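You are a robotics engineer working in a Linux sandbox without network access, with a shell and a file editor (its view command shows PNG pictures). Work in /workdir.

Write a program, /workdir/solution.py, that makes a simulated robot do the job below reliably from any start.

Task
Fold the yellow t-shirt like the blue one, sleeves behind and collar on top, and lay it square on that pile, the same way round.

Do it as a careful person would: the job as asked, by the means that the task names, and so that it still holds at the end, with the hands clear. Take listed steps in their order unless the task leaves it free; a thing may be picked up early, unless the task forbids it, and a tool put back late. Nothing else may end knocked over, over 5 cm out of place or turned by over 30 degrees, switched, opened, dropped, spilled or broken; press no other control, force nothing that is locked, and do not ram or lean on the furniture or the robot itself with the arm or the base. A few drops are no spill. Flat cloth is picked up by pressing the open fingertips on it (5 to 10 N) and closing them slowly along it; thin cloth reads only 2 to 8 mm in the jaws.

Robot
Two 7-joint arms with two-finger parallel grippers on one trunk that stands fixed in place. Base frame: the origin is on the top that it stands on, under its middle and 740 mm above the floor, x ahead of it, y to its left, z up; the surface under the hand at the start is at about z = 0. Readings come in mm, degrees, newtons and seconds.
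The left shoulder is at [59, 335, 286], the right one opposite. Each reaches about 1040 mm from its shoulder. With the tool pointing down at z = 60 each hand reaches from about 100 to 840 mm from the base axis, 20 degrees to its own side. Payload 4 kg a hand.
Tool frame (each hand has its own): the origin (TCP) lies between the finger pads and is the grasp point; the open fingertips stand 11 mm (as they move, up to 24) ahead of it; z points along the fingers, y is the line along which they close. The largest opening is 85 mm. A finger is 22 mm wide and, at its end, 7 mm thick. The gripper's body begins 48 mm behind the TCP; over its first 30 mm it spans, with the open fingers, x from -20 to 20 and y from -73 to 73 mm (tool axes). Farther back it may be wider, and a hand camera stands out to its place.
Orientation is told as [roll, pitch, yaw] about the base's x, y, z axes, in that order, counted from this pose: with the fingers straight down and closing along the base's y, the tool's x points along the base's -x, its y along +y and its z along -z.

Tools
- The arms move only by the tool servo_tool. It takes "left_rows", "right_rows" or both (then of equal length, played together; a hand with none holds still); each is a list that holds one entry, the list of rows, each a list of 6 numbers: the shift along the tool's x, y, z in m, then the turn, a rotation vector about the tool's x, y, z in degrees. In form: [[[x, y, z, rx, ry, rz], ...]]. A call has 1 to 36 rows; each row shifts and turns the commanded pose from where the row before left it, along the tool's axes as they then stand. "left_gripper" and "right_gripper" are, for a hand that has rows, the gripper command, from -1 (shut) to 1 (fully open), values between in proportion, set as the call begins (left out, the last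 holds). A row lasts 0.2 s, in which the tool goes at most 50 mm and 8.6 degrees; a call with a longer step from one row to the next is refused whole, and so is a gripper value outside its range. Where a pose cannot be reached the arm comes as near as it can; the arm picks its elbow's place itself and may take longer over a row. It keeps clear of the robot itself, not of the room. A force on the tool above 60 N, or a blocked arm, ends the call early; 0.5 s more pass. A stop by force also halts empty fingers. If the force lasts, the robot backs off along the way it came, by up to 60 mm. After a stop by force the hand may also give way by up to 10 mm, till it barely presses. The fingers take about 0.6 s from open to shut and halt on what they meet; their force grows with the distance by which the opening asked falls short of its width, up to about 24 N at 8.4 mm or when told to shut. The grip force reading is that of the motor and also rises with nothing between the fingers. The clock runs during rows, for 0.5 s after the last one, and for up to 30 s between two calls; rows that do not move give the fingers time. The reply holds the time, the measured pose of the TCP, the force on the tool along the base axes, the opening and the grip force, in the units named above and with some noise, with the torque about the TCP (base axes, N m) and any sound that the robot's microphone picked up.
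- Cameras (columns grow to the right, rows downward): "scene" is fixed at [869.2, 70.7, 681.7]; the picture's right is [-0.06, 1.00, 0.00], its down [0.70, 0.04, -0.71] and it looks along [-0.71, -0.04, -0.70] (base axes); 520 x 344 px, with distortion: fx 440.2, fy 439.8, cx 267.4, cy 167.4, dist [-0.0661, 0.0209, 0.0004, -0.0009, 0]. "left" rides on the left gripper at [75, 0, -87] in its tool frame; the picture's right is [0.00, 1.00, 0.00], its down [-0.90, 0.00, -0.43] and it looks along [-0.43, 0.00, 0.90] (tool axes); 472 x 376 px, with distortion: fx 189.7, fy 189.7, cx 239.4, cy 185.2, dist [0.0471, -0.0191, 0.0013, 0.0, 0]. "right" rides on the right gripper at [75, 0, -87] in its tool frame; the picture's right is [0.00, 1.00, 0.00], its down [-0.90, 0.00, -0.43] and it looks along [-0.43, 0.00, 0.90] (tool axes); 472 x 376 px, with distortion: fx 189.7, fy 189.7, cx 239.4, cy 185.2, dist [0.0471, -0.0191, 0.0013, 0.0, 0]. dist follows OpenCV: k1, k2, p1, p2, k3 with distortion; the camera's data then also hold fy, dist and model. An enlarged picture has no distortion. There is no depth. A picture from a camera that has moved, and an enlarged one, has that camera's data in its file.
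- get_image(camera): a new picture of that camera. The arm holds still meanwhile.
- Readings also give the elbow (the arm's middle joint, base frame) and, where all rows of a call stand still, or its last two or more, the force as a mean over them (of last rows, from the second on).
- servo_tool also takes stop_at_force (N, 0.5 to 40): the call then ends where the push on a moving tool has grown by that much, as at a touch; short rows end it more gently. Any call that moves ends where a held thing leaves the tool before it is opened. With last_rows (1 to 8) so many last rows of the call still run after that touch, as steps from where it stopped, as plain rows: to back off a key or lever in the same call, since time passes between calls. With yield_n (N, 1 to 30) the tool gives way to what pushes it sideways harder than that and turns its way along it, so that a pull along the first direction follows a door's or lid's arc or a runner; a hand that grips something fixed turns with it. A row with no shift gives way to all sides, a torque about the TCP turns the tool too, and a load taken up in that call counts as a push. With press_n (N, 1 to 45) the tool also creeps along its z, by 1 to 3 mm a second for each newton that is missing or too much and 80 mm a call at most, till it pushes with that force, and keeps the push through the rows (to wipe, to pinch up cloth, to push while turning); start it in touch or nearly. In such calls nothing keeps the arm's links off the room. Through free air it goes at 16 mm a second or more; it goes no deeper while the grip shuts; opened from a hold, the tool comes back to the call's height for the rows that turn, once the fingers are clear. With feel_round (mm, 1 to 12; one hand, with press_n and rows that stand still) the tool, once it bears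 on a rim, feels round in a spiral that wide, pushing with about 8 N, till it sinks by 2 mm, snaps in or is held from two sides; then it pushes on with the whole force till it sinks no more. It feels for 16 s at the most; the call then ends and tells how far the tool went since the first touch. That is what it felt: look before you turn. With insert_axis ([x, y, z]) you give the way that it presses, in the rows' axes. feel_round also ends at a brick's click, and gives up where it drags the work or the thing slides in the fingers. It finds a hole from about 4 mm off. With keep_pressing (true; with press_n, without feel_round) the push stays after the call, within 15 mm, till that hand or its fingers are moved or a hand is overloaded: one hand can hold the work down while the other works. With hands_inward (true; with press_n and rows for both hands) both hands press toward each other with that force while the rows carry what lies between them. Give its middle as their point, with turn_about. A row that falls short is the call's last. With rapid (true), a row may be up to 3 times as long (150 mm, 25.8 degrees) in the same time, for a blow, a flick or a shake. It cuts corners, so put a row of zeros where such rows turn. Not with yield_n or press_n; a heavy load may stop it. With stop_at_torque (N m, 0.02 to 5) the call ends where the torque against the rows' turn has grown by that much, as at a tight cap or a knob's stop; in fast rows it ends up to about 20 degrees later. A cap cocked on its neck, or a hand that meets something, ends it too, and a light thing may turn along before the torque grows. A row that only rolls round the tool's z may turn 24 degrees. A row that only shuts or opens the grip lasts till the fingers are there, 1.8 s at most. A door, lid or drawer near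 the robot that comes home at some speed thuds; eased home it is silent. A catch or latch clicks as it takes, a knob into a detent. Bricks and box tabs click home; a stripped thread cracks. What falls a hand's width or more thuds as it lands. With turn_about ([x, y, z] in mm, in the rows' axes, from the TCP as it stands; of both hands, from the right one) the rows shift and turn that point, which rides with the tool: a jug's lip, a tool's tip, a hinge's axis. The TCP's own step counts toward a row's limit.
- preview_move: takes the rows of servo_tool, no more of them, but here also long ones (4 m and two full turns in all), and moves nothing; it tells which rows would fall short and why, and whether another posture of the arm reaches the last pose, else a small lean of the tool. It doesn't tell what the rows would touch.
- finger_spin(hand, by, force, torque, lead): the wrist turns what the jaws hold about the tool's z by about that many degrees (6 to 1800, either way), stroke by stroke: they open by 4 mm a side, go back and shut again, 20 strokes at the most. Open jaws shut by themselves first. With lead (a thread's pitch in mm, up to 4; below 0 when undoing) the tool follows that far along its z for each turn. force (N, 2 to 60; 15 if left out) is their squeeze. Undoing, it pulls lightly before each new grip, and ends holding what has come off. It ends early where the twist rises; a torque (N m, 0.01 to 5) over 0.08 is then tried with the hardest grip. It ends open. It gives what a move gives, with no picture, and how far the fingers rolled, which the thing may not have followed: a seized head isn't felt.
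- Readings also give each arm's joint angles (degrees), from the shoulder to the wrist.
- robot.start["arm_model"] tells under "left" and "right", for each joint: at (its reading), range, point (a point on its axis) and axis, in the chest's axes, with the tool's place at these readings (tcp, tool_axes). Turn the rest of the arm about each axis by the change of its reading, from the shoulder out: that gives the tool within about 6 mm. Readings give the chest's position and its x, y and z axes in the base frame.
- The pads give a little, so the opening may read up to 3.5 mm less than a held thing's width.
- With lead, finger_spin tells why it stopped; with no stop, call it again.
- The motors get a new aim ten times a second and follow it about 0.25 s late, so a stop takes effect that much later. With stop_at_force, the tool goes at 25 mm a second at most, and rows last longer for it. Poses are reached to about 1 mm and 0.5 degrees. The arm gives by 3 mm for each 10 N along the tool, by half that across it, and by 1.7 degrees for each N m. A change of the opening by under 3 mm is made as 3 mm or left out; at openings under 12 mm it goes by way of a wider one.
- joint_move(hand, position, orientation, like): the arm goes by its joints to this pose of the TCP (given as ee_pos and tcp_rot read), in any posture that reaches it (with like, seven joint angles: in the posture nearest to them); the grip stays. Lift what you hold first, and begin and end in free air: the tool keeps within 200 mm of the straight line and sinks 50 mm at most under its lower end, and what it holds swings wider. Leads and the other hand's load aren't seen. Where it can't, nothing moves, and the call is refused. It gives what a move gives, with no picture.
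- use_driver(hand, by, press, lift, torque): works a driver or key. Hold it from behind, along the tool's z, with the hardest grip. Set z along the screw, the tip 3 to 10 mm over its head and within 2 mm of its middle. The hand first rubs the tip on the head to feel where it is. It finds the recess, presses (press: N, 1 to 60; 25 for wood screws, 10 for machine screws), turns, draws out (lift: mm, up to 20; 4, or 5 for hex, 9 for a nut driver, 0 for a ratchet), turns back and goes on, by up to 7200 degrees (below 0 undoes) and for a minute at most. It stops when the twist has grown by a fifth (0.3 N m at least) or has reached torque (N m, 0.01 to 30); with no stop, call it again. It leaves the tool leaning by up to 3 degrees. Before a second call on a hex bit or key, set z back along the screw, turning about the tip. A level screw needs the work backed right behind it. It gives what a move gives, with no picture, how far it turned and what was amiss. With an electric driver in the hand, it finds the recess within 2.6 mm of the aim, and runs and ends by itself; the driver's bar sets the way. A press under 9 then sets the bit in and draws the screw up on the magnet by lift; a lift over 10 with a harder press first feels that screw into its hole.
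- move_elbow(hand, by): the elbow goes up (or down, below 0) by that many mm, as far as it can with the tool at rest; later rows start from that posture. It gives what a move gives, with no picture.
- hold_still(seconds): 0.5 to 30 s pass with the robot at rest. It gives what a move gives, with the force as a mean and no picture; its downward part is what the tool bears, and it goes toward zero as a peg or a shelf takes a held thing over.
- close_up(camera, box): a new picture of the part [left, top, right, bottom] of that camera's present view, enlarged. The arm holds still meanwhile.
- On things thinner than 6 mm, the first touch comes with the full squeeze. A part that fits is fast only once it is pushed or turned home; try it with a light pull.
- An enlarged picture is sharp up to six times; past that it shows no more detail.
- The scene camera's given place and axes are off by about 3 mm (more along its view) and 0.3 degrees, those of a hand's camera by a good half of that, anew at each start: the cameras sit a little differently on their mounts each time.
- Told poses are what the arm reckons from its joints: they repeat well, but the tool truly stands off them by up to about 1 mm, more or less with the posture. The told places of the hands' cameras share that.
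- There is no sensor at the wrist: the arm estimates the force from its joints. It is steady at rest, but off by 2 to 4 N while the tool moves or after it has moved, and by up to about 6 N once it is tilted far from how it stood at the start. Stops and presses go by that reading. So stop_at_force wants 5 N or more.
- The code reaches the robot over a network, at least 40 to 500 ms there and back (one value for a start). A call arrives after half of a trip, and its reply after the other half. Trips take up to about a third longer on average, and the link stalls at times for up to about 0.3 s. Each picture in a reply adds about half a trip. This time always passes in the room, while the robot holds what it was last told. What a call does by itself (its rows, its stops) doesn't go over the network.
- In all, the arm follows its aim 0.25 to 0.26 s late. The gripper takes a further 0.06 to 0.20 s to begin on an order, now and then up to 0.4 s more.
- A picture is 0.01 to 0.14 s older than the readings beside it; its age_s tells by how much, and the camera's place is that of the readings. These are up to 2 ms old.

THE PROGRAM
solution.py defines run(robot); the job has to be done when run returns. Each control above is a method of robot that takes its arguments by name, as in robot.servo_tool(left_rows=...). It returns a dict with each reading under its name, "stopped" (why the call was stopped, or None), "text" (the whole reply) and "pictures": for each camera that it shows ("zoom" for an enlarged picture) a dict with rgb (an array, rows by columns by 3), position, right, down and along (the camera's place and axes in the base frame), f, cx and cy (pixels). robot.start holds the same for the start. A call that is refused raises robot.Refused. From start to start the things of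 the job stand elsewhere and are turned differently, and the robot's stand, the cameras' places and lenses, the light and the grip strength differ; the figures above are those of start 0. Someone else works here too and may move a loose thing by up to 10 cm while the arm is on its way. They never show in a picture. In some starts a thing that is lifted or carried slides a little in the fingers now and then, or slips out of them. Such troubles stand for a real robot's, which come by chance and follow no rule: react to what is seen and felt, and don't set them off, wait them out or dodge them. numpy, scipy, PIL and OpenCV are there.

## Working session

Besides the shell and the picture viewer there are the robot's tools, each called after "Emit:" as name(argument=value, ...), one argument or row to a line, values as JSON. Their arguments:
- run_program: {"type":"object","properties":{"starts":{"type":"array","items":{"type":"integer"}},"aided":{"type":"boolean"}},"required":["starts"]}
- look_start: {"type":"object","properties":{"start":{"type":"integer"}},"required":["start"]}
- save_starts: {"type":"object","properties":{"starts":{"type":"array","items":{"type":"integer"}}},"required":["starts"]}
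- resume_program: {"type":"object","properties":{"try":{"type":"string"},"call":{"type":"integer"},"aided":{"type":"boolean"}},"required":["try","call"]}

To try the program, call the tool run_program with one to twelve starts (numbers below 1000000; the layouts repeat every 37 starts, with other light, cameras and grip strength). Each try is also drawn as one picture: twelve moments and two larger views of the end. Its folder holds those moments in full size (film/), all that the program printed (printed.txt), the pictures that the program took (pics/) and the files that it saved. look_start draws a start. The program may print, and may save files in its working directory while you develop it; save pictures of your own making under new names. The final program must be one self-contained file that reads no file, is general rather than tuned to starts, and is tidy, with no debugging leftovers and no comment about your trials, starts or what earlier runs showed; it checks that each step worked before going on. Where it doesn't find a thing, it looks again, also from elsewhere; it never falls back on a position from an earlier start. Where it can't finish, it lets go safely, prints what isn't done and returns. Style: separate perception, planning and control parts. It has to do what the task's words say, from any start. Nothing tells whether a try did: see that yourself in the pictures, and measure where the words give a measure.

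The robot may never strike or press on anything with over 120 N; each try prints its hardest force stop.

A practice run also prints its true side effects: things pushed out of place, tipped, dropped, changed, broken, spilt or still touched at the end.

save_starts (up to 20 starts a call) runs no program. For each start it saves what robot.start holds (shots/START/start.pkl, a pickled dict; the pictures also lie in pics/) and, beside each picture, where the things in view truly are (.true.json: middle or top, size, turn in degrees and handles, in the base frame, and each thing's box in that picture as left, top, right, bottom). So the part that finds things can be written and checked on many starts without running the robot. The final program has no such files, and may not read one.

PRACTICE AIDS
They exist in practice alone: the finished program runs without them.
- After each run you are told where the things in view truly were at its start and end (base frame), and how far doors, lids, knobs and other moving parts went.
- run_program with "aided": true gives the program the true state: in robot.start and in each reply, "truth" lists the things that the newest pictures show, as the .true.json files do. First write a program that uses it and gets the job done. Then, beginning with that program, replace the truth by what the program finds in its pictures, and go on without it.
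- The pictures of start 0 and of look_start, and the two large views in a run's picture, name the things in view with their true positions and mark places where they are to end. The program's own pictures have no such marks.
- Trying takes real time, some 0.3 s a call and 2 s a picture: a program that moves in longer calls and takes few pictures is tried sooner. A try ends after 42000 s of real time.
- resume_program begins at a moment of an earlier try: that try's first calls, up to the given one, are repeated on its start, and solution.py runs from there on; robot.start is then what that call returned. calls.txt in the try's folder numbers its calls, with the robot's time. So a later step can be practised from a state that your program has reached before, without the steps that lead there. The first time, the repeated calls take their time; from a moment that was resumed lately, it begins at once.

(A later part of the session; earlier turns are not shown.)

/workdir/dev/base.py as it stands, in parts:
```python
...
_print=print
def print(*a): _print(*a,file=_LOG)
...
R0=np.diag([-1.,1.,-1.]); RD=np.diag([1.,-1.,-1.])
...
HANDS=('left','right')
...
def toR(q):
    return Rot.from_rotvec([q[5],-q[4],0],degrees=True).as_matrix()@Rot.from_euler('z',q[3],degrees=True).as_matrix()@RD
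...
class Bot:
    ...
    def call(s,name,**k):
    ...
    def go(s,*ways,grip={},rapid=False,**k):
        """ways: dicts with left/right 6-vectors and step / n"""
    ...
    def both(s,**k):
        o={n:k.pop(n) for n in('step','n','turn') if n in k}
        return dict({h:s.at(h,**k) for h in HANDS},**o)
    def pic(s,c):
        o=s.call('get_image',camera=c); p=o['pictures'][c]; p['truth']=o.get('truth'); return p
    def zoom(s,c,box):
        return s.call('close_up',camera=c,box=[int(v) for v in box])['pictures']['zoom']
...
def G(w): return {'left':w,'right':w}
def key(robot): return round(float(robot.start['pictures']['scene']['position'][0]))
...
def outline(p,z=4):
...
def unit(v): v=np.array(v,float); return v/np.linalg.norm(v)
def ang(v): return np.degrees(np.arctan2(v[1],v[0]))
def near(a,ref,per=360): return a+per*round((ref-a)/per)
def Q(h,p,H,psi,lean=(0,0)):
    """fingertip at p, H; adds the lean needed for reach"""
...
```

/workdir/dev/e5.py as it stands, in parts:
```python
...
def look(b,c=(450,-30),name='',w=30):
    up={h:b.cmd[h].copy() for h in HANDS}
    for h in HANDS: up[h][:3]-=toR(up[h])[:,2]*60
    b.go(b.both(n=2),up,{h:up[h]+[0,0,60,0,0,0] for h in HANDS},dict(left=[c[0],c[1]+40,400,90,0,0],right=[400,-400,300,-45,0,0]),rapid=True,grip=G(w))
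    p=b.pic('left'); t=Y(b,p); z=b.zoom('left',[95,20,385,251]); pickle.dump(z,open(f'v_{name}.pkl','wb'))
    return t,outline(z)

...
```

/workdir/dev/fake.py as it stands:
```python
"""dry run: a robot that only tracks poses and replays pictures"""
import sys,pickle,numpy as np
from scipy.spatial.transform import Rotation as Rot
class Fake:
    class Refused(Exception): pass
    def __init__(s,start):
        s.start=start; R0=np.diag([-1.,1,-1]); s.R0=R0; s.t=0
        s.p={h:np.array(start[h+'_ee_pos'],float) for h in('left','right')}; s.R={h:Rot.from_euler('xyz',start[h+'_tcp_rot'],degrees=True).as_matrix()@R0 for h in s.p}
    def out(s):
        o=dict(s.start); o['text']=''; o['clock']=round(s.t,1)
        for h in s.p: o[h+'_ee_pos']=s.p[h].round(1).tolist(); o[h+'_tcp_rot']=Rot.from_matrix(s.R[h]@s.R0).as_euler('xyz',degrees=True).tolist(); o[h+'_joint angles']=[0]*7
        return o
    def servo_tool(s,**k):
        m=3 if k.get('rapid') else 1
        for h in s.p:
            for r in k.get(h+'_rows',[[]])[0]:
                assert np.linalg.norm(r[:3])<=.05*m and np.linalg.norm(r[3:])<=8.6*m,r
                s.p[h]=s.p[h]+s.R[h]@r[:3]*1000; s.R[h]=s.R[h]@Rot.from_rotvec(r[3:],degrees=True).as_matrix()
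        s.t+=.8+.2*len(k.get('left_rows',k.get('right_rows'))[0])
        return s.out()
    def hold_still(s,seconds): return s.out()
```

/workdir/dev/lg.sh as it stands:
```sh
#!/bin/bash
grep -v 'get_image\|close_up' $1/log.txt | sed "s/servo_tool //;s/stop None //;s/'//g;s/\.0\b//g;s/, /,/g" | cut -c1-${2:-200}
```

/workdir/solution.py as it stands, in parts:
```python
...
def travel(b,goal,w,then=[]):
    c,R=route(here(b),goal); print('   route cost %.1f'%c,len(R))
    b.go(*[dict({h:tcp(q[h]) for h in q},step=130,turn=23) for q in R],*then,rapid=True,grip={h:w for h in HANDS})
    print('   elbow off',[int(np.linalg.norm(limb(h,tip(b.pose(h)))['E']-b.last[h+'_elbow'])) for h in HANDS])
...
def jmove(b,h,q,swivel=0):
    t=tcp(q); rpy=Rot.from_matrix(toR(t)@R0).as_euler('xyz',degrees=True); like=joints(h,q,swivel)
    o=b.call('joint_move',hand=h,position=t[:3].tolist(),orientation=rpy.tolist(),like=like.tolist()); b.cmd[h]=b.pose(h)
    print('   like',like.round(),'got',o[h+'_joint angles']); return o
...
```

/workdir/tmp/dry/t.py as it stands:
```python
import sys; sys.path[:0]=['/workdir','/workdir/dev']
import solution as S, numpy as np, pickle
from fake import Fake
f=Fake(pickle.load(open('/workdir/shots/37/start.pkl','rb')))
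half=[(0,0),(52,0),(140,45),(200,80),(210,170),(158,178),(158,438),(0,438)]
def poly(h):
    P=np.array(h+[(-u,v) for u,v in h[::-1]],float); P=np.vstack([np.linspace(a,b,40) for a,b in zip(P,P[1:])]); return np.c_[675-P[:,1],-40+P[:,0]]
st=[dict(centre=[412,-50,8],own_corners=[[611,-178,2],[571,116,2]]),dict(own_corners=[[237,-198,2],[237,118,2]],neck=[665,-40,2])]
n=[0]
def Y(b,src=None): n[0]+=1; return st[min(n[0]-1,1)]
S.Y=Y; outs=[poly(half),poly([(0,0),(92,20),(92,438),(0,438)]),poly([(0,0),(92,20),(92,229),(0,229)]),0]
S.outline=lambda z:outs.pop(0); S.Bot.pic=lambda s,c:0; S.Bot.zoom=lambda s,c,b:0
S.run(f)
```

```bash
cd /workdir
cat > dev/kin.py <<'EOF'

# ---- arm model (poses: fingertip x, y, height, camera heading, lean x, lean y)
SHOULDER={'left':np.array([59.,335.,286.]),'right':np.array([59.,-335.,286.])}
UPPER,FORE,HAND,TIP=421.,314.,310.,24.
LO=np.array([-175,-126,-175,2,-175,-117,-175.]); HI=np.array([175,126,175,145,175,117,175.]); SOFT=np.array([30,20,30,7,30,14,25.])
def nrm(v): return np.sqrt((v*v).sum(-1,keepdims=True))
def dot(a,b): return (a*b).sum(-1,keepdims=True)
def un(v): return v/np.maximum(nrm(v),1e-9)
def axes(q):
    psi=np.radians(q[...,3]); l=np.radians(q[...,4:6]); a=nrm(l); d=l/np.maximum(a,1e-9)
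    z=np.concatenate([d*np.sin(a),-np.cos(a)],-1); h=np.stack([np.cos(psi),np.sin(psi)],-1); k=dot(h,d)
    x=np.concatenate([h+d*k*(np.cos(a)-1),k*np.sin(a)],-1)
    return x,np.cross(z,x),z
def limb(h,q,swivel=0.):
    x,y,z=axes(q); W=q[...,:3]-z*(HAND+TIP); S=SHOULDER[h]; r=nrm(W-S); d=(W-S)/r
    up=un(np.array([0,0,1.])-d*d[...,2:]); s=np.radians(swivel); up=up*np.cos(s)+np.cross(d,up)*np.sin(s); rr=np.clip(r,120,UPPER+FORE-1)
    a=(UPPER**2-FORE**2+rr**2)/(2*rr); E=S+d*a+up*np.sqrt(np.maximum(UPPER**2-a*a,0))
    return dict(x=x,y=y,z=z,W=W,E=E,r=r[...,0],bend=np.degrees(np.arccos(np.clip(dot(un(W-E),z)[...,0],-1,1))))
def azim(h,q): return np.degrees(np.arctan2(q[...,1]-SHOULDER[h][1],q[...,0]-SHOULDER[h][0]))
def reach(h,q,level=None,step=1.):
    d=un(q[...,:2]-SHOULDER[h][:2])
    if level is not None:
        psi=np.radians(q[...,3]); c=np.stack([np.cos(psi),np.sin(psi)],-1); c=c*np.where(dot(c,d)<0,-1,1); d=np.where(level[...,None],c,d)
    t=np.arange(-40,61,step); Q_=np.repeat(q[...,None,:],len(t),-2); Q_[...,4:6]+=d[...,None,:]*t[:,None]
    L=limb(h,Q_); bad=np.maximum(L['r']-712,0)+np.maximum(280-L['r'],0)+3*np.maximum(L['bend']-102,0)+5*np.maximum(nrm(Q_[...,4:6])[...,0]-62,0)
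    i=np.argmin(bad+0.1*abs(t),-1)[...,None]
    return np.take_along_axis(Q_,i[...,None],-2)[...,0,:],np.take_along_axis(bad,i,-1)[...,0]*0.3+(abs(t[i[...,0]])/30)**2
def joints(h,q,swivel=0.):
    L=limb(h,q,swivel); up=un(L['E']-SHOULDER[h]); f=un(L['W']-L['E']); a4=un(np.cross(up,f)); Z=np.array([0,0,1.]); z=L['z']
    sa=lambda a,b,n:np.degrees(np.arctan2(dot(np.cross(a,b),n),dot(a,b)))
    a2=un(np.cross(Z,up)); a2=a2*np.where(dot(a2,a4)<0,-1,1); a6=un(np.cross(f,z)); a6=a6*np.where(dot(a6,a4)<-.3,-1,1)
    return np.concatenate([sa(np.array([0,1.,0]),a2,Z),sa(Z,up,a2),sa(a2,a4,up),sa(up,f,a4),sa(a4,a6,f),sa(f,z,a6),sa(a6,-L['y'],z)],-1)
SIGN={'left':np.array([-1,1,1,1,1,1,1.]),'right':np.array([1,1,-1,1,-1,1,-1.])}
def forward(h,j):
    c,s=np.cos(np.radians(j))[...,None],np.sin(np.radians(j))[...,None]; x,y,z=(np.zeros(j.shape[:-1]+(3,))+e for e in np.eye(3)); p=x*0+SHOULDER[h]; P=[];A=[]
    for i in range(7):
        if i==3: p=p+z*UPPER
        if i==5: p=p+z*FORE
        ci,si=c[...,i,:],s[...,i,:]; P.append(p); A.append(y if i%2 else z)
        if i%2: z,x=z*ci+x*si,x*ci-z*si
        else: x,y=x*ci+y*si,y*ci-x*si
    return p+z*(HAND+TIP),(-x,-y,z),np.stack(P,-2),np.stack(A,-2)
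def follow(h,j,path):
    """joint angles (options, poses, 7) as the arm follows the path (options, poses, 6) with the least joint motion"""
    out=[]
    for i in range(path.shape[-2]):
        q=path[...,i,:]; goal=axes(q)
        for _ in range(2):
            p,ax,P,A=forward(h,j); e=np.concatenate([(q[...,:3]-p)/1000,sum(np.cross(a,g) for a,g in zip(ax,goal))/2],-1)
            J=np.concatenate([np.cross(A,(p[...,None,:]-P)/1000),A],-1)
            j=j+np.degrees(J@np.linalg.solve(np.swapaxes(J,-1,-2)@J+1e-4*np.eye(6),e[...,None]))[...,0]
        out.append(j)
    return np.stack(out,-2)
RAD=np.array([52,50,50,50,46,46,46,46,46,46,42,34,22,22,16.])
SLACK=np.array([8,15,22,30,25,20,12,6,5,4,3,3,3,3,3.])
def balls(h,E,W,T,x,y,z):
    S=SHOULDER[h]
    return np.stack([S+(E-S)*.25,S+(E-S)*.5,S+(E-S)*.75,E,E+(W-E)*.25,E+(W-E)*.5,E+(W-E)*.75,W,W+z*80,W+z*150,W+z*215,T-z*125+x*75,T-z*75+y*40,T-z*75-y*40,T-z*20],-2)
def over(gap,soft): return (np.maximum(1-gap/soft,0)**2*4+np.maximum(-gap,0)*.3)
def solo(B):
    c=over(nrm(B[...,:2])[...,0]-RAD-25,SLACK+15).max(-1)
    for g in HANDS:
        d=B[...,8:,:]-SHOULDER[g]; d[...,2]=np.maximum(d[...,2]-20,0)
        c=c+over(nrm(d)[...,0]-RAD[8:]-50,20).max(-1)
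    return c+over(B[...,:14,2]-RAD[:14]*.8,np.r_[[120]*7,[8]*7]).max(-1)
def pair(A,B):
    g=nrm(A[...,:,None,:]-B[...,None,:,:])[...,0]-RAD[:,None]-RAD
    return over(g,SLACK[:,None]+SLACK+8).max((-1,-2))
SWIVELS=np.array([-50,-25,0,25,50.])
def variants(h,path,level,sub):
    Q_=[];C=[]
    for flip in(0,180):
        q=path.copy(); q[:,3]+=flip; e=q[:,3]-np.degrees(np.unwrap(np.radians(azim(h,q))))
        q[:,3]-=360*np.round((e.max()+e.min())/720); q,c=reach(h,q,level); Q_+=[q]*len(SWIVELS); C+=[c.max()/2+c.mean()/2]*len(SWIVELS)
    Q_=np.array(Q_); sw=np.tile(SWIVELS,2); i=np.minimum(sub.astype(int),len(path)-1); k=np.minimum(i+1,len(path)-1); f=(sub-i)[:,None]; D=Q_[:,i]*(1-f)+Q_[:,k]*f
    J=follow(h,joints(h,Q_[:,0],sw[:,None]),D); T,ax,P,A=forward(h,J); B=balls(h,P[...,3,:],P[...,5,:],T,*ax)
    c=solo(B)+over(np.minimum(J-LO,HI-J),SOFT).max(-1)+over(abs(J[...,5]),15)*.5+np.maximum(abs(np.diff(J,axis=1,prepend=J[:,:1])).max(-1)-25,0)*.1
    return Q_,J,B,c+(np.array(C)+(sw/80)**2)[:,None]
def solve(paths,nlevel=0):
    """paths: one or two arrays of poses -> cost, {hand: poses}, {hand: joints at the first pose}"""
    level=np.arange(len(paths[0]))<nlevel; best=[]
    d=np.max([np.maximum(nrm(np.diff(p[:,:3],axis=0))/60,nrm(np.diff(p[:,3:],axis=0))/14)[:,0] for p in paths],0)
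    sub=np.concatenate([[0]]+[i+np.arange(1,int(n)+2)/(int(n)+1) for i,n in enumerate(d)])
    if len(paths)==1:
        for h in HANDS:
            Q_,J,B,c=variants(h,paths[0],level,sub); c=c.max(-1); i=c.argmin(); best.append((c[i],{h:Q_[i]},{h:J[i]}))
    else:
        for a,b in(paths,paths[::-1]):
            L,R=variants('left',a,level,sub),variants('right',b,level,sub)
            c=(L[3][:,None]+R[3][None]+pair(L[2][:,None],R[2][None])).max(-1); i,k=np.unravel_index(c.argmin(),c.shape)
            best.append((c[i,k],dict(left=L[0][i],right=R[0][k]),dict(left=L[1][i],right=R[1][k])))
    return min(best,key=lambda t:t[0])
def tcp(q): q=np.array(q,float); q[:3]-=axes(q)[2]*TIP; return q
def tip(q): q=np.array(q,float); q[:3]+=axes(q)[2]*TIP; return q
PARK={'left':np.array([330,480,300,0,0,0.]),'right':np.array([330,-480,300,0,0,0.])}
def ways(P,a=0,z=None,**k): return [dict({h:tcp(P[h][i]) for h in P},**k) for i in range(len(next(iter(P.values()))))[a:z]]
def jmove(b,h,q,j=None):
    j=joints(h,q) if j is None else j; t=tcp(q)
    if abs(j*SIGN[h]-b.last[h+'_joint angles']).max()<4 and np.linalg.norm(t[:3]-b.pose(h)[:3])<3: return True
    try: b.call('joint_move',hand=h,position=t[:3].tolist(),orientation=Rot.from_matrix(toR(t)@R0).as_euler('xyz',degrees=True).tolist(),like=(j*SIGN[h]).tolist())
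    except b.r.Refused as e: print('   REFUSED',h,str(e)[:200]); return False
    b.cmd[h]=b.pose(h); b.cmd[h][3]=near(b.cmd[h][3],q[3])
    off=abs(j*SIGN[h]-b.last[h+'_joint angles']).max()
    if off>12: print('   posture off',off,j*SIGN[h],b.last[h+'_joint angles'])
    return not b.last['stopped']
def shape(h,j): T,ax,P,A=forward(h,j); return balls(h,P[...,3,:],P[...,5,:],T,*ax)
def travel(b,goal,J={}):
    goal={**PARK,**goal}; J={h:J[h] if h in J else joints(h,goal[h]) for h in HANDS}; now={h:np.array(b.last[h+'_joint angles'])*SIGN[h] for h in HANDS}
    t=np.linspace(0,1,12)[1:,None]; sweep={h:shape(h,now[h]+(J[h]-now[h])*t) for h in HANDS}
    cost=lambda a,c:max(pair(sweep[a],shape(c,now[c])).max(),pair(sweep[c],shape(a,J[a])).max())
    a,c=min((HANDS,HANDS[::-1]),key=lambda o:cost(*o)); print('   order',a,'%.1f'%cost(a,c))
    if cost(a,c)<3 and jmove(b,a,goal[a],J[a]) and jmove(b,c,goal[c],J[c]): return
    for h in(a,c,a): jmove(b,h,PARK[h])
    for h in(a,c): jmove(b,h,goal[h],J[h])
def pose(p,H,psi,lean=(0,0)): return np.array([*p,H,psi,*lean],float)
def perp(v): return np.array([-v[1],v[0]])
def dirv(a): return np.array([np.cos(np.radians(a)),np.sin(np.radians(a))])
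def held(c,a,half,H,l=0):
    """two poses on a line across direction a (closing along a), leaning back against a"""
    d=dirv(a); return [pose(c+perp(d)*s*half,H,a+90,-d*l) for s in((1,-1) if half else(0,))]
def tracks(K): return [np.array([k[i] for k in K]) for i in range(len(K[0]))]
def act(b,name,paths,w=34,step=35,rel=30,sweep=None,mid=None):
    """paths begin with the pinch pose"""
    def full(p):
        e=p[-1]; z=np.r_[axes(e)[2],0,0,0]
        out=[e-z*1,e-z*3,e-z*6,e-z*25,e-z*55] if sweep is None else [e+[0,0,d,0,0,0]+np.r_[sweep*f,0,0,0,0] for f,d in((0,-1),(.05,-2),(.4,-3),(1,-3),(1.1,25))]
        top=out[-1]*[1,1,1,1,.5,.5]; top[2]=e[2]+160
        return np.array([p[0]+[0,0,150,0,0,0],p[0]+[0,0,30,0,0,0],*p,*out,top])
    c,P,J=solve([full(p) for p in paths],3); print('==',name,'cost %.1f'%c)
    travel(b,{h:P[h][0] for h in P},{h:J[h][0] for h in J})
    b.go(*ways(P,1,2,step=60),*ways(P,2,3,step=15),grip=G(w),rapid=True)
    up=lambda dz:{h:tcp(P[h][2]+[0,0,dz,0,0,0]) for h in P}
    r=max(0,(w-34)/6)
    b.go(*[up(dz) for dz in(-.5+r/2,-1+r,-.5+r,r,.5+r)],grip=G(0))
    if mid: b.go(*ways(P,3,3+mid,step=step,turn=12),rapid=True); Y(b); b.pic('scene')
    b.go(*ways(P,3+(mid or 0),-6,step=step,turn=12),rapid=True)
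    b.go(*ways(P,-6,None,step=75),grip=G(rel),rapid=True)
    print('   joints off',[int(abs(J[h][-1]*SIGN[h]-b.last[h+'_joint angles']).max()) for h in J])
def look(b,c,name):
    h='left'; q=reach(h,pose(np.array(c)+[0,-5],410,90,(0,8)))[0]
    travel(b,dict(left=q))
    p=b.pic(h); t=Y(b,p); z=b.zoom(h,[85,0,395,247]); pickle.dump(z,open(f'v_{name}.pkl','wb'))
    return t,outline(z)
EOF
cat > dev/f1.py <<'EOF'
def run(robot):
    b=Bot(robot)
    V={1251:(0,8,40,84,'two',40,45),683:(1,8,40,75,'one',40,45),912:(2,14,20,84,'two',55,20),810:(3,4,55,84,'two',34,30)}[key(robot)]
    hm,ins,sl,hu,fin,cw,cl=V; _print(V)
    b.go(dict(left=[422,180,200,90,0,-8],right=[488,-100,200,-90,0,8]),rapid=True,grip=G(34))
    T=dict(left=([422,131],2,90,(0,-8)),right=([488,-57],1,-90,(0,8)))
    b.go({h:Q(h,t[0],t[1]+35,*t[2:]) for h,t in T.items()},dict({h:Q(h,t[0],t[1]+1.5,*t[2:]) for h,t in T.items()},step=15),rapid=True)
    b.go({h:b.cmd[h] for h in T},grip=G(0),press_n=7)
    b.go(b.both(dz=100),dict(left=[420,215,420,90,0,-20],right=[420,-215,420,-90,0,20],step=80),
         dict(left=[620,160,380,90,0,-15],right=[620,-310,380,-90,0,15],step=60),dict(left=[600,160,310,90,0,-15],right=[600,-310,310,-90,0,15],step=60),
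         dict(left=[340,160,35,90,0,-10],right=[340,-310,35,-90,-5,5],step=48),rapid=True)
    b.go(b.both(n=2),b.both(dz=150,step=60),rapid=True,grip=G(30))
    t=Y(b,b.pic('scene')) or Y(b,b.pic('left'))
    c=np.array(t['own_corners'][:2])[:,:2]; m=c.mean(0); n=perp(unit(c[0]-c[1])); n*=np.sign(n@(t['centre'][:2]-m)); a=near(ang(n),180)
    si,hi,rot,hl=[(6,4,0,0),(6,12,90,0),(4,0,0,0),(4,8,45,0)][hm]
    half=np.linalg.norm(c[0]-c[1])/2-si; hh=156-max(si,10 if rot else 7)
    Pf=np.array([260,-40.]); d=dirv(180)
    K=[held(m+n*hi,a,half,0),held(m+n*38,a,min(half,hh),100),held(np.array([560,-40.]),180,hh,460),held(Pf-d*445,180,hh,455),held(Pf-d*420,180,hh,410),held(Pf-d*180,180,hh,215),held(Pf,180,hh,8,hl)]
    P=tracks(K); P[0][:,3]-=rot; P[1][:,3]+=rot
    act(b,'hem',P,step=55,sweep=d*30)
    C=(455,-40)
    t,o=look(b,C,'b')
    c=np.array(t['own_corners'][:2])[:,:2]; v=unit(c.mean(0)-t['neck'][:2]); u=perp(v)
    O=c.mean(0); ov=(o-O)@v; ou=(o-O)@u; k=(ov<-40)&(ov>-220); O=O+u*(ou[k].max()+ou[k].min())/2+v*ov.min()
    for sg in(1,-1):
        ou=(o-O)@u*sg; ov=(o-O)@v; U=u*sg; ae=92
        S=o[np.argmax(ou-0.36*ov-999*(ov>230))]; S=S-U*(ins+4)+v*8
        Hc=o[np.argmax(ou+ov)]; Hc=Hc-U*(ins-2)-v*11
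        def arc(p,ae):
            u0=(p-O)@U; u1=2*ae-u0+9; R=(u0-u1)/2
            return np.array([pose(p,0,ang(U)+90)]+[pose(p-U*R*(1-np.cos(f)),np.sin(f)*R*.85+f/np.pi*16,ang(U)+90,U*sl*(f/np.pi)**1.5) for f in np.radians([25,50,75,100,125,145,165,180])])
        print('sleeve',(S-O)@U,(S-O)@v,'hem',(Hc-O)@U,(Hc-O)@v)
        act(b,'side',[arc(S,ae),arc(Hc,ae-5)],step=45,rel=24)
        if sg==1: t,o=look(b,C,'c1')
    t,o=look(b,C,'c')
    ou=(o-O)@u; ov=(o-O)@v; k=ov>ov.max()-50; u0=(ou[k].max()+ou[k].min())/2; half=(ou[k].max()-ou[k].min())/2-(94-hu)
    vh=np.median(ov[(ov>ov.max()-25)&(abs(ou-u0)<half)]); v0=ov.min(); print('strip',u0,half,vh,v0)
    p=vh-6; e=2*(v0+229)-p+16; R=(p-e)/2; a=ang(-v)
    K=[held(O+u*u0+v*p,a,half,0)]+[held(O+u*u0*(1-f/np.pi)+v*(p-R*(1-np.cos(f))),a,half,np.sin(f)*R*.7+f/np.pi*24,sl*(f/np.pi)**1.5) for f in np.radians([20,40,60,80,100,120,140,160,180])]
    act(b,'half',tracks(K),step=48,rel=24)
    t,o=look(b,(520,-40),'d')
    ou=(o-O)@u; ov=(o-O)@v; k=ov>ov.max()-50; u0=(ou[k].max()+ou[k].min())/2; half=(ou[k].max()-ou[k].min())/2-20 if fin=='two' else 0
    vf=np.median(ov[(ov>ov.max()-20)&(abs(ou-u0)<70)]); print('pack',u0,half,vf,ov.min())
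    yaw=np.radians(64); pv=np.array([np.sin(yaw),-np.cos(yaw)]); PO=np.array([540,350])-pv*114; pa=near(ang(pv),a); F=O+u*u0+v*vf; z=42
    K=[held(F-v*(cw/2-8),a,half,1),held(F-v*25,a,half,60),held(F-v*90,a,half,180),held(F-v*190,a,half,280),held((F-v*190+PO)/2,(a+pa)/2,half,300),held(PO-pv*30,pa,half,z+245)]
    K+=[held(PO+pv*s,pa,half,z+H,l*cl) for s,H,l in[(-25,205,0),(40,190,0.1),(125,125,.4),(185,60,.8),(213,16,1)]]
    act(b,'carry',tracks(K),w=cw,step=40,rel=30,mid=6)
    look(b,(520,350),'e'); b.pic('scene')
    travel(b,dict(left=reach('left',pose([400,150],130,50,dirv(50)*50))[0])); b.zoom('left',[100,30,380,253])
EOF
cat >> dev/fake.py <<'EOF'
    def joint_move(s,hand,position,orientation,like):
        s.p[hand]=np.array(position); s.R[hand]=Rot.from_euler('xyz',orientation,degrees=True).as_matrix()@s.R0; s.start[hand+'_joint angles']=like; s.t+=3; return s.out()
EOF
sed -i "s/; o\[h+'_joint angles'\]=\[0\]\*7//" dev/fake.py
cat dev/base.py dev/kin.py dev/f1.py > solution.py; cd tmp/dry; sed -i 's/outs=\[poly(half),/outs=[poly(half),poly(half),/' t.py; time python3 t.py; cd /workdir; dev/lg.sh tmp/dry 170 | grep -v 'TEXT\|off' | sed 's/F\[[^]]*\]//g;s/w85.. g0[.1]*//g;s/ z[0-9.]*//g'
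```

```text
(0, 8, 40, 84, 'two', 40, 45)
# 1 0.0s clock 3.6 rows 14 l [422,180,200,-270,0,-8]   r [488,-100,200,270,0,8]  
# 2 0.0s clock 5.4 rows 5 l [422,134,27,-270,0,-8]   r [488,-60,26,270,0,8]  
# 3 0.0s clock 6.4 rows 1 l [422,134,27,-270,0,-8]   r [488,-60,26,270,0,8]  
# 4 0.0s clock 14 rows 34 l [340,160,35,-270,0,-10]   r [340,-310,35,270,-5,5]  
# 5 0.0s clock 15.8 rows 5 l [340,160,185,-270,0,-10]   r [340,-310,185,270,-5,5]  
== hem cost 0.9
   order left 0
# 6 joint_move 0.0s clock 18.8 rows 0 l [568,110,174,-82,0,0]   r [340,-310,185,270,-5,5]  
# 7 joint_move 0.0s clock 21.8 rows 0 l [568,110,174,-82,0,0]   r [606,-173,174,-82,0,0]  
# 8 0.0s clock 23.6 rows 5 l [568,110,24,-82,0,0]   r [606,-173,24,-82,0,0]  
# 9 0.0s clock 25.4 rows 5 l [568,110,24,-82,0,0]   r [606,-173,24,-82,0,0]  
# 10 0.0s clock 31 rows 24 l [260,109,32,-90,0,0]   r [262,-188,32,-90,-4,-3]  
# 11 0.0s clock 33.2 rows 7 l [227,109,192,-90,0,0]   r [227,-189,192,-90,0,0]  
   order left 0
# 12 joint_move 0.0s clock 36.2 rows 0 l [451,-45,434,90,9,0]   r [227,-189,192,-90,0,0]  
# 13 joint_move 0.0s clock 39.2 rows 0 l [451,-45,434,90,9,0]   r [330,-480,324,0,0,0]  
sleeve 188 88 hem 152 427
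== side cost 0.4
   order left 0
# 14 joint_move 0.0s clock 42.2 rows 0 l [578,-228,172,0,23,0]   r [330,-480,324,0,0,0]  
# 15 joint_move 0.0s clock 45.2 rows 0 l [578,-228,172,0,23,0]   r [248,-192,174,0,0,0]  
# 16 0.0s clock 47.2 rows 6 l [580,-228,23,0,17,0]   r [252,-192,24,0,-9,0]  
# 17 0.0s clock 49 rows 5 l [580,-228,23,0,17,0]   r [252,-192,24,0,-9,0]  
# 18 0.0s clock 51.6 rows 9 l [587,-30,34,0,0,-40]   r [248,-56,34,0,0,-40]  
# 19 0.0s clock 53.8 rows 7 l [587,-1,198,0,0,-20]   r [248,-27,199,0,0,-20]  
   order left 0
# 20 joint_move 0.0s clock 56.8 rows 0 l [451,-45,434,90,9,0]   r [248,-27,199,0,0,-20]  
# 21 joint_move 0.0s clock 59.8 rows 0 l [451,-45,434,90,9,0]   r [330,-480,324,0,0,0]  
sleeve 188 88 hem 152 427
== side cost 0.1
   order left 0
# 22 joint_move 0.0s clock 62.8 rows 0 l [248,112,174,0,0,0]   r [330,-480,324,0,0,0]  
# 23 joint_move 0.0s clock 65.8 rows 0 l [248,112,174,0,0,0]   r [584,148,174,0,8,0]  
# 24 0.0s clock 67.4 rows 4 l [248,112,24,0,0,0]   r [586,148,24,0,2,0]  
# 25 0.0s clock 69.2 rows 5 l [248,112,24,0,0,0]   r [586,148,24,0,2,0]  
# 26 0.0s clock 71.6 rows 8 l [248,-24,34,0,0,40]   r [587,-50,34,0,0,40]  
# 27 0.0s clock 73.8 rows 7 l [248,-53,199,0,0,20]   r [587,-79,198,0,0,20]  
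   order right 0
# 28 joint_move 0.0s clock 76.8 rows 0 l [248,-53,199,0,0,20]   r [330,-480,324,0,0,0]  
# 29 joint_move 0.0s clock 79.8 rows 0 l [451,-45,434,90,9,0]   r [330,-480,324,0,0,0]  
strip 0 82 438 0
== half cost 1.5
   order left 0
# 30 joint_move 0.0s clock 82.8 rows 0 l [243,42,174,90,0,0]   r [330,-480,324,0,0,0]  
# 31 joint_move 0.0s clock 85.8 rows 0 l [243,42,174,90,0,0]   r [243,-122,174,-90,0,0]  
# 32 0.0s clock 87.4 rows 4 l [243,42,24,90,0,0]   r [243,-122,24,-90,0,0]  
# 33 0.0s clock 89.2 rows 5 l [243,42,24,90,0,0]   r [243,-122,24,-90,0,0]  
# 34 0.0s clock 93.4 rows 17 l [640,47,46,90,-17,-12]   r [641,-125,46,-90,-19,8]  
# 35 0.0s clock 95.6 rows 7 l [670,45,208,90,-3,-8]   r [671,-124,208,-90,-6,5]  
   order left 0
# 36 joint_move 0.0s clock 98.6 rows 0 l [515,-44,434,90,12,-2]   r [671,-124,208,-90,-6,5]  
# 37 joint_move 0.0s clock 101.6 rows 0 l [515,-44,434,90,12,-2]   r [330,-480,324,0,0,0]  
pack 0 72 229 0
== carry cost 3.7
   order left 0
# 38 joint_move 0.0s clock 104.6 rows 0 l [458,32,175,90,0,0]   r [330,-480,324,0,0,0]  
# 39 joint_move 0.0s clock 107.6 rows 0 l [458,32,175,90,0,0]   r [458,-112,175,-90,0,0]  
# 40 0.0s clock 109.2 rows 4 l [458,32,25,90,0,0]   r [458,-112,25,-90,0,0]  
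# 41 0.0s clock 111 rows 5 l [458,32,26,90,0,0]   r [458,-112,26,-90,0,0]  
# 42 0.0s clock 117 rows 26 l [447,476,271,64,0,0]   r [380,340,270,-116,8,16]  
# 43 0.0s clock 119.8 rows 10 l [668,363,79,64,-17,21]   r [604,225,74,-116,-17,45]  
# 44 0.0s clock 122 rows 7 l [697,350,242,64,-4,10]   r [631,212,238,-116,3,32]  
   order left 0
# 45 joint_move 0.0s clock 125 rows 0 l [520,342,434,90,1,8]   r [631,212,238,-116,3,32]  
# 46 joint_move 0.0s clock 128 rows 0 l [520,342,434,90,1,8]   r [330,-480,324,0,0,0]  
   order left 0
# 47 joint_move 0.0s clock 131 rows 0 l [388,136,145,50,32,38]   r [330,-480,324,0,0,0]  
real	0m1.469s
user	0m1.320s
sys	0m0.187s
```

Emit:
run_program(
  starts=[37,74,111,148],
  aided=true,
)

```text
start 37: the program ran to its end; ended at 213 s after 62 calls; force stops 0; side effects: none; picture: runs/015_start37/film.png
truly, at the start (base frame, mm): yellow t-shirt middle [473.0, 36.0, 31.0], its own corners (two of the hem, then the upper outer ends) [[505.0, 41.0, 2.0], [478.0, 53.0, 1.0], [419.0, 128.0, 1.0], [476.0, -69.0, 2.0]], the middle of its top edge [427.0, 11.0, 2.0], 21% lying open; folded blue t-shirt middle [540.0, 350.0, 31.0], turned 64.0 degrees; folded red t-shirt middle [536.0, 356.0, 10.0], turned 61.0 degrees
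truly, at the end (base frame, mm): yellow t-shirt middle [567.0, 339.0, 59.0], its own corners (two of the hem, then the upper outer ends) [[475.0, 322.0, 46.0], [516.0, 424.0, 45.0], [535.0, 316.0, 70.0], [559.0, 408.0, 73.0]], the middle of its top edge [463.0, 386.0, 43.0], 25% lying open; folded blue t-shirt middle [540.0, 350.0, 31.0], turned 64.0 degrees; folded red t-shirt middle [536.0, 356.0, 10.0], turned 61.0 degrees
(0, 8, 40, 84, 'two', 40, 45)

start 74: the program ran to its end; ended at 201 s after 59 calls; force stops 0; side effects: none; picture: runs/015_start74/film.png
truly, at the start (base frame, mm): yellow t-shirt middle [473.0, 36.0, 31.0], its own corners (two of the hem, then the upper outer ends) [[505.0, 41.0, 2.0], [478.0, 53.0, 1.0], [419.0, 128.0, 1.0], [476.0, -69.0, 2.0]], the middle of its top edge [427.0, 11.0, 2.0], 21% lying open; folded blue t-shirt middle [540.0, 350.0, 31.0], turned 64.0 degrees; folded red t-shirt middle [536.0, 356.0, 10.0], turned 61.0 degrees
truly, at the end (base frame, mm): yellow t-shirt middle [511.0, 373.0, 57.0], its own corners (two of the hem, then the upper outer ends) [[428.0, 371.0, 53.0], [593.0, 401.0, 60.0], [461.0, 470.0, 22.0], [347.0, 345.0, 10.0]], the middle of its top edge [523.0, 359.0, 50.0], 26% lying open; folded blue t-shirt middle [540.0, 350.0, 31.0], turned 64.0 degrees; folded red t-shirt middle [536.0, 356.0, 10.0], turned 61.0 degrees
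(1, 8, 40, 75, 'one', 40, 45)

start 111: the program ran to its end; ended at 231 s after 67 calls; force stops 0; side effects: none; picture: runs/015_start111/film.png
truly, at the start (base frame, mm): yellow t-shirt middle [473.0, 36.0, 31.0], its own corners (two of the hem, then the upper outer ends) [[505.0, 40.0, 2.0], [478.0, 53.0, 1.0], [419.0, 128.0, 1.0], [476.0, -69.0, 2.0]], the middle of its top edge [427.0, 11.0, 2.0], 21% lying open; folded blue t-shirt middle [540.0, 350.0, 31.0], turned 64.0 degrees; folded red t-shirt middle [536.0, 356.0, 10.0], turned 61.0 degrees
truly, at the end (base frame, mm): yellow t-shirt middle [597.0, 328.0, 52.0], its own corners (two of the hem, then the upper outer ends) [[506.0, 338.0, 47.0], [547.0, 410.0, 44.0], [546.0, 306.0, 64.0], [573.0, 376.0, 63.0]], the middle of its top edge [493.0, 383.0, 43.0], 25% lying open; folded blue t-shirt middle [540.0, 350.0, 31.0], turned 64.0 degrees; folded red t-shirt middle [536.0, 356.0, 10.0], turned 61.0 degrees
(2, 14, 20, 84, 'two', 55, 20)

start 148: the program ran to its end; ended at 263 s after 80 calls; force stops 1, the hardest at 75 N; side effects: none; picture: runs/015_start148/film.png
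truly, at the start (base frame, mm): yellow t-shirt middle [473.0, 36.0, 31.0], its own corners (two of the hem, then the upper outer ends) [[505.0, 40.0, 2.0], [478.0, 53.0, 1.0], [419.0, 128.0, 1.0], [476.0, -69.0, 2.0]], the middle of its top edge [427.0, 11.0, 2.0], 21% lying open; folded blue t-shirt middle [540.0, 350.0, 31.0], turned 64.0 degrees; folded red t-shirt middle [536.0, 356.0, 10.0], turned 61.0 degrees
truly, at the end (base frame, mm): yellow t-shirt middle [456.0, -39.0, 8.0], its own corners (two of the hem, then the upper outer ends) [[302.0, -245.0, 15.0], [271.0, 33.0, 14.0], [443.0, 141.0, 2.0], [558.0, -158.0, 1.0]], the middle of its top edge [639.0, 34.0, 2.0], 73% lying open; folded blue t-shirt middle [540.0, 350.0, 31.0], turned 64.0 degrees; folded red t-shirt middle [536.0, 356.0, 10.0], turned 61.0 degrees
(3, 4, 55, 84, 'two', 34, 30)
```

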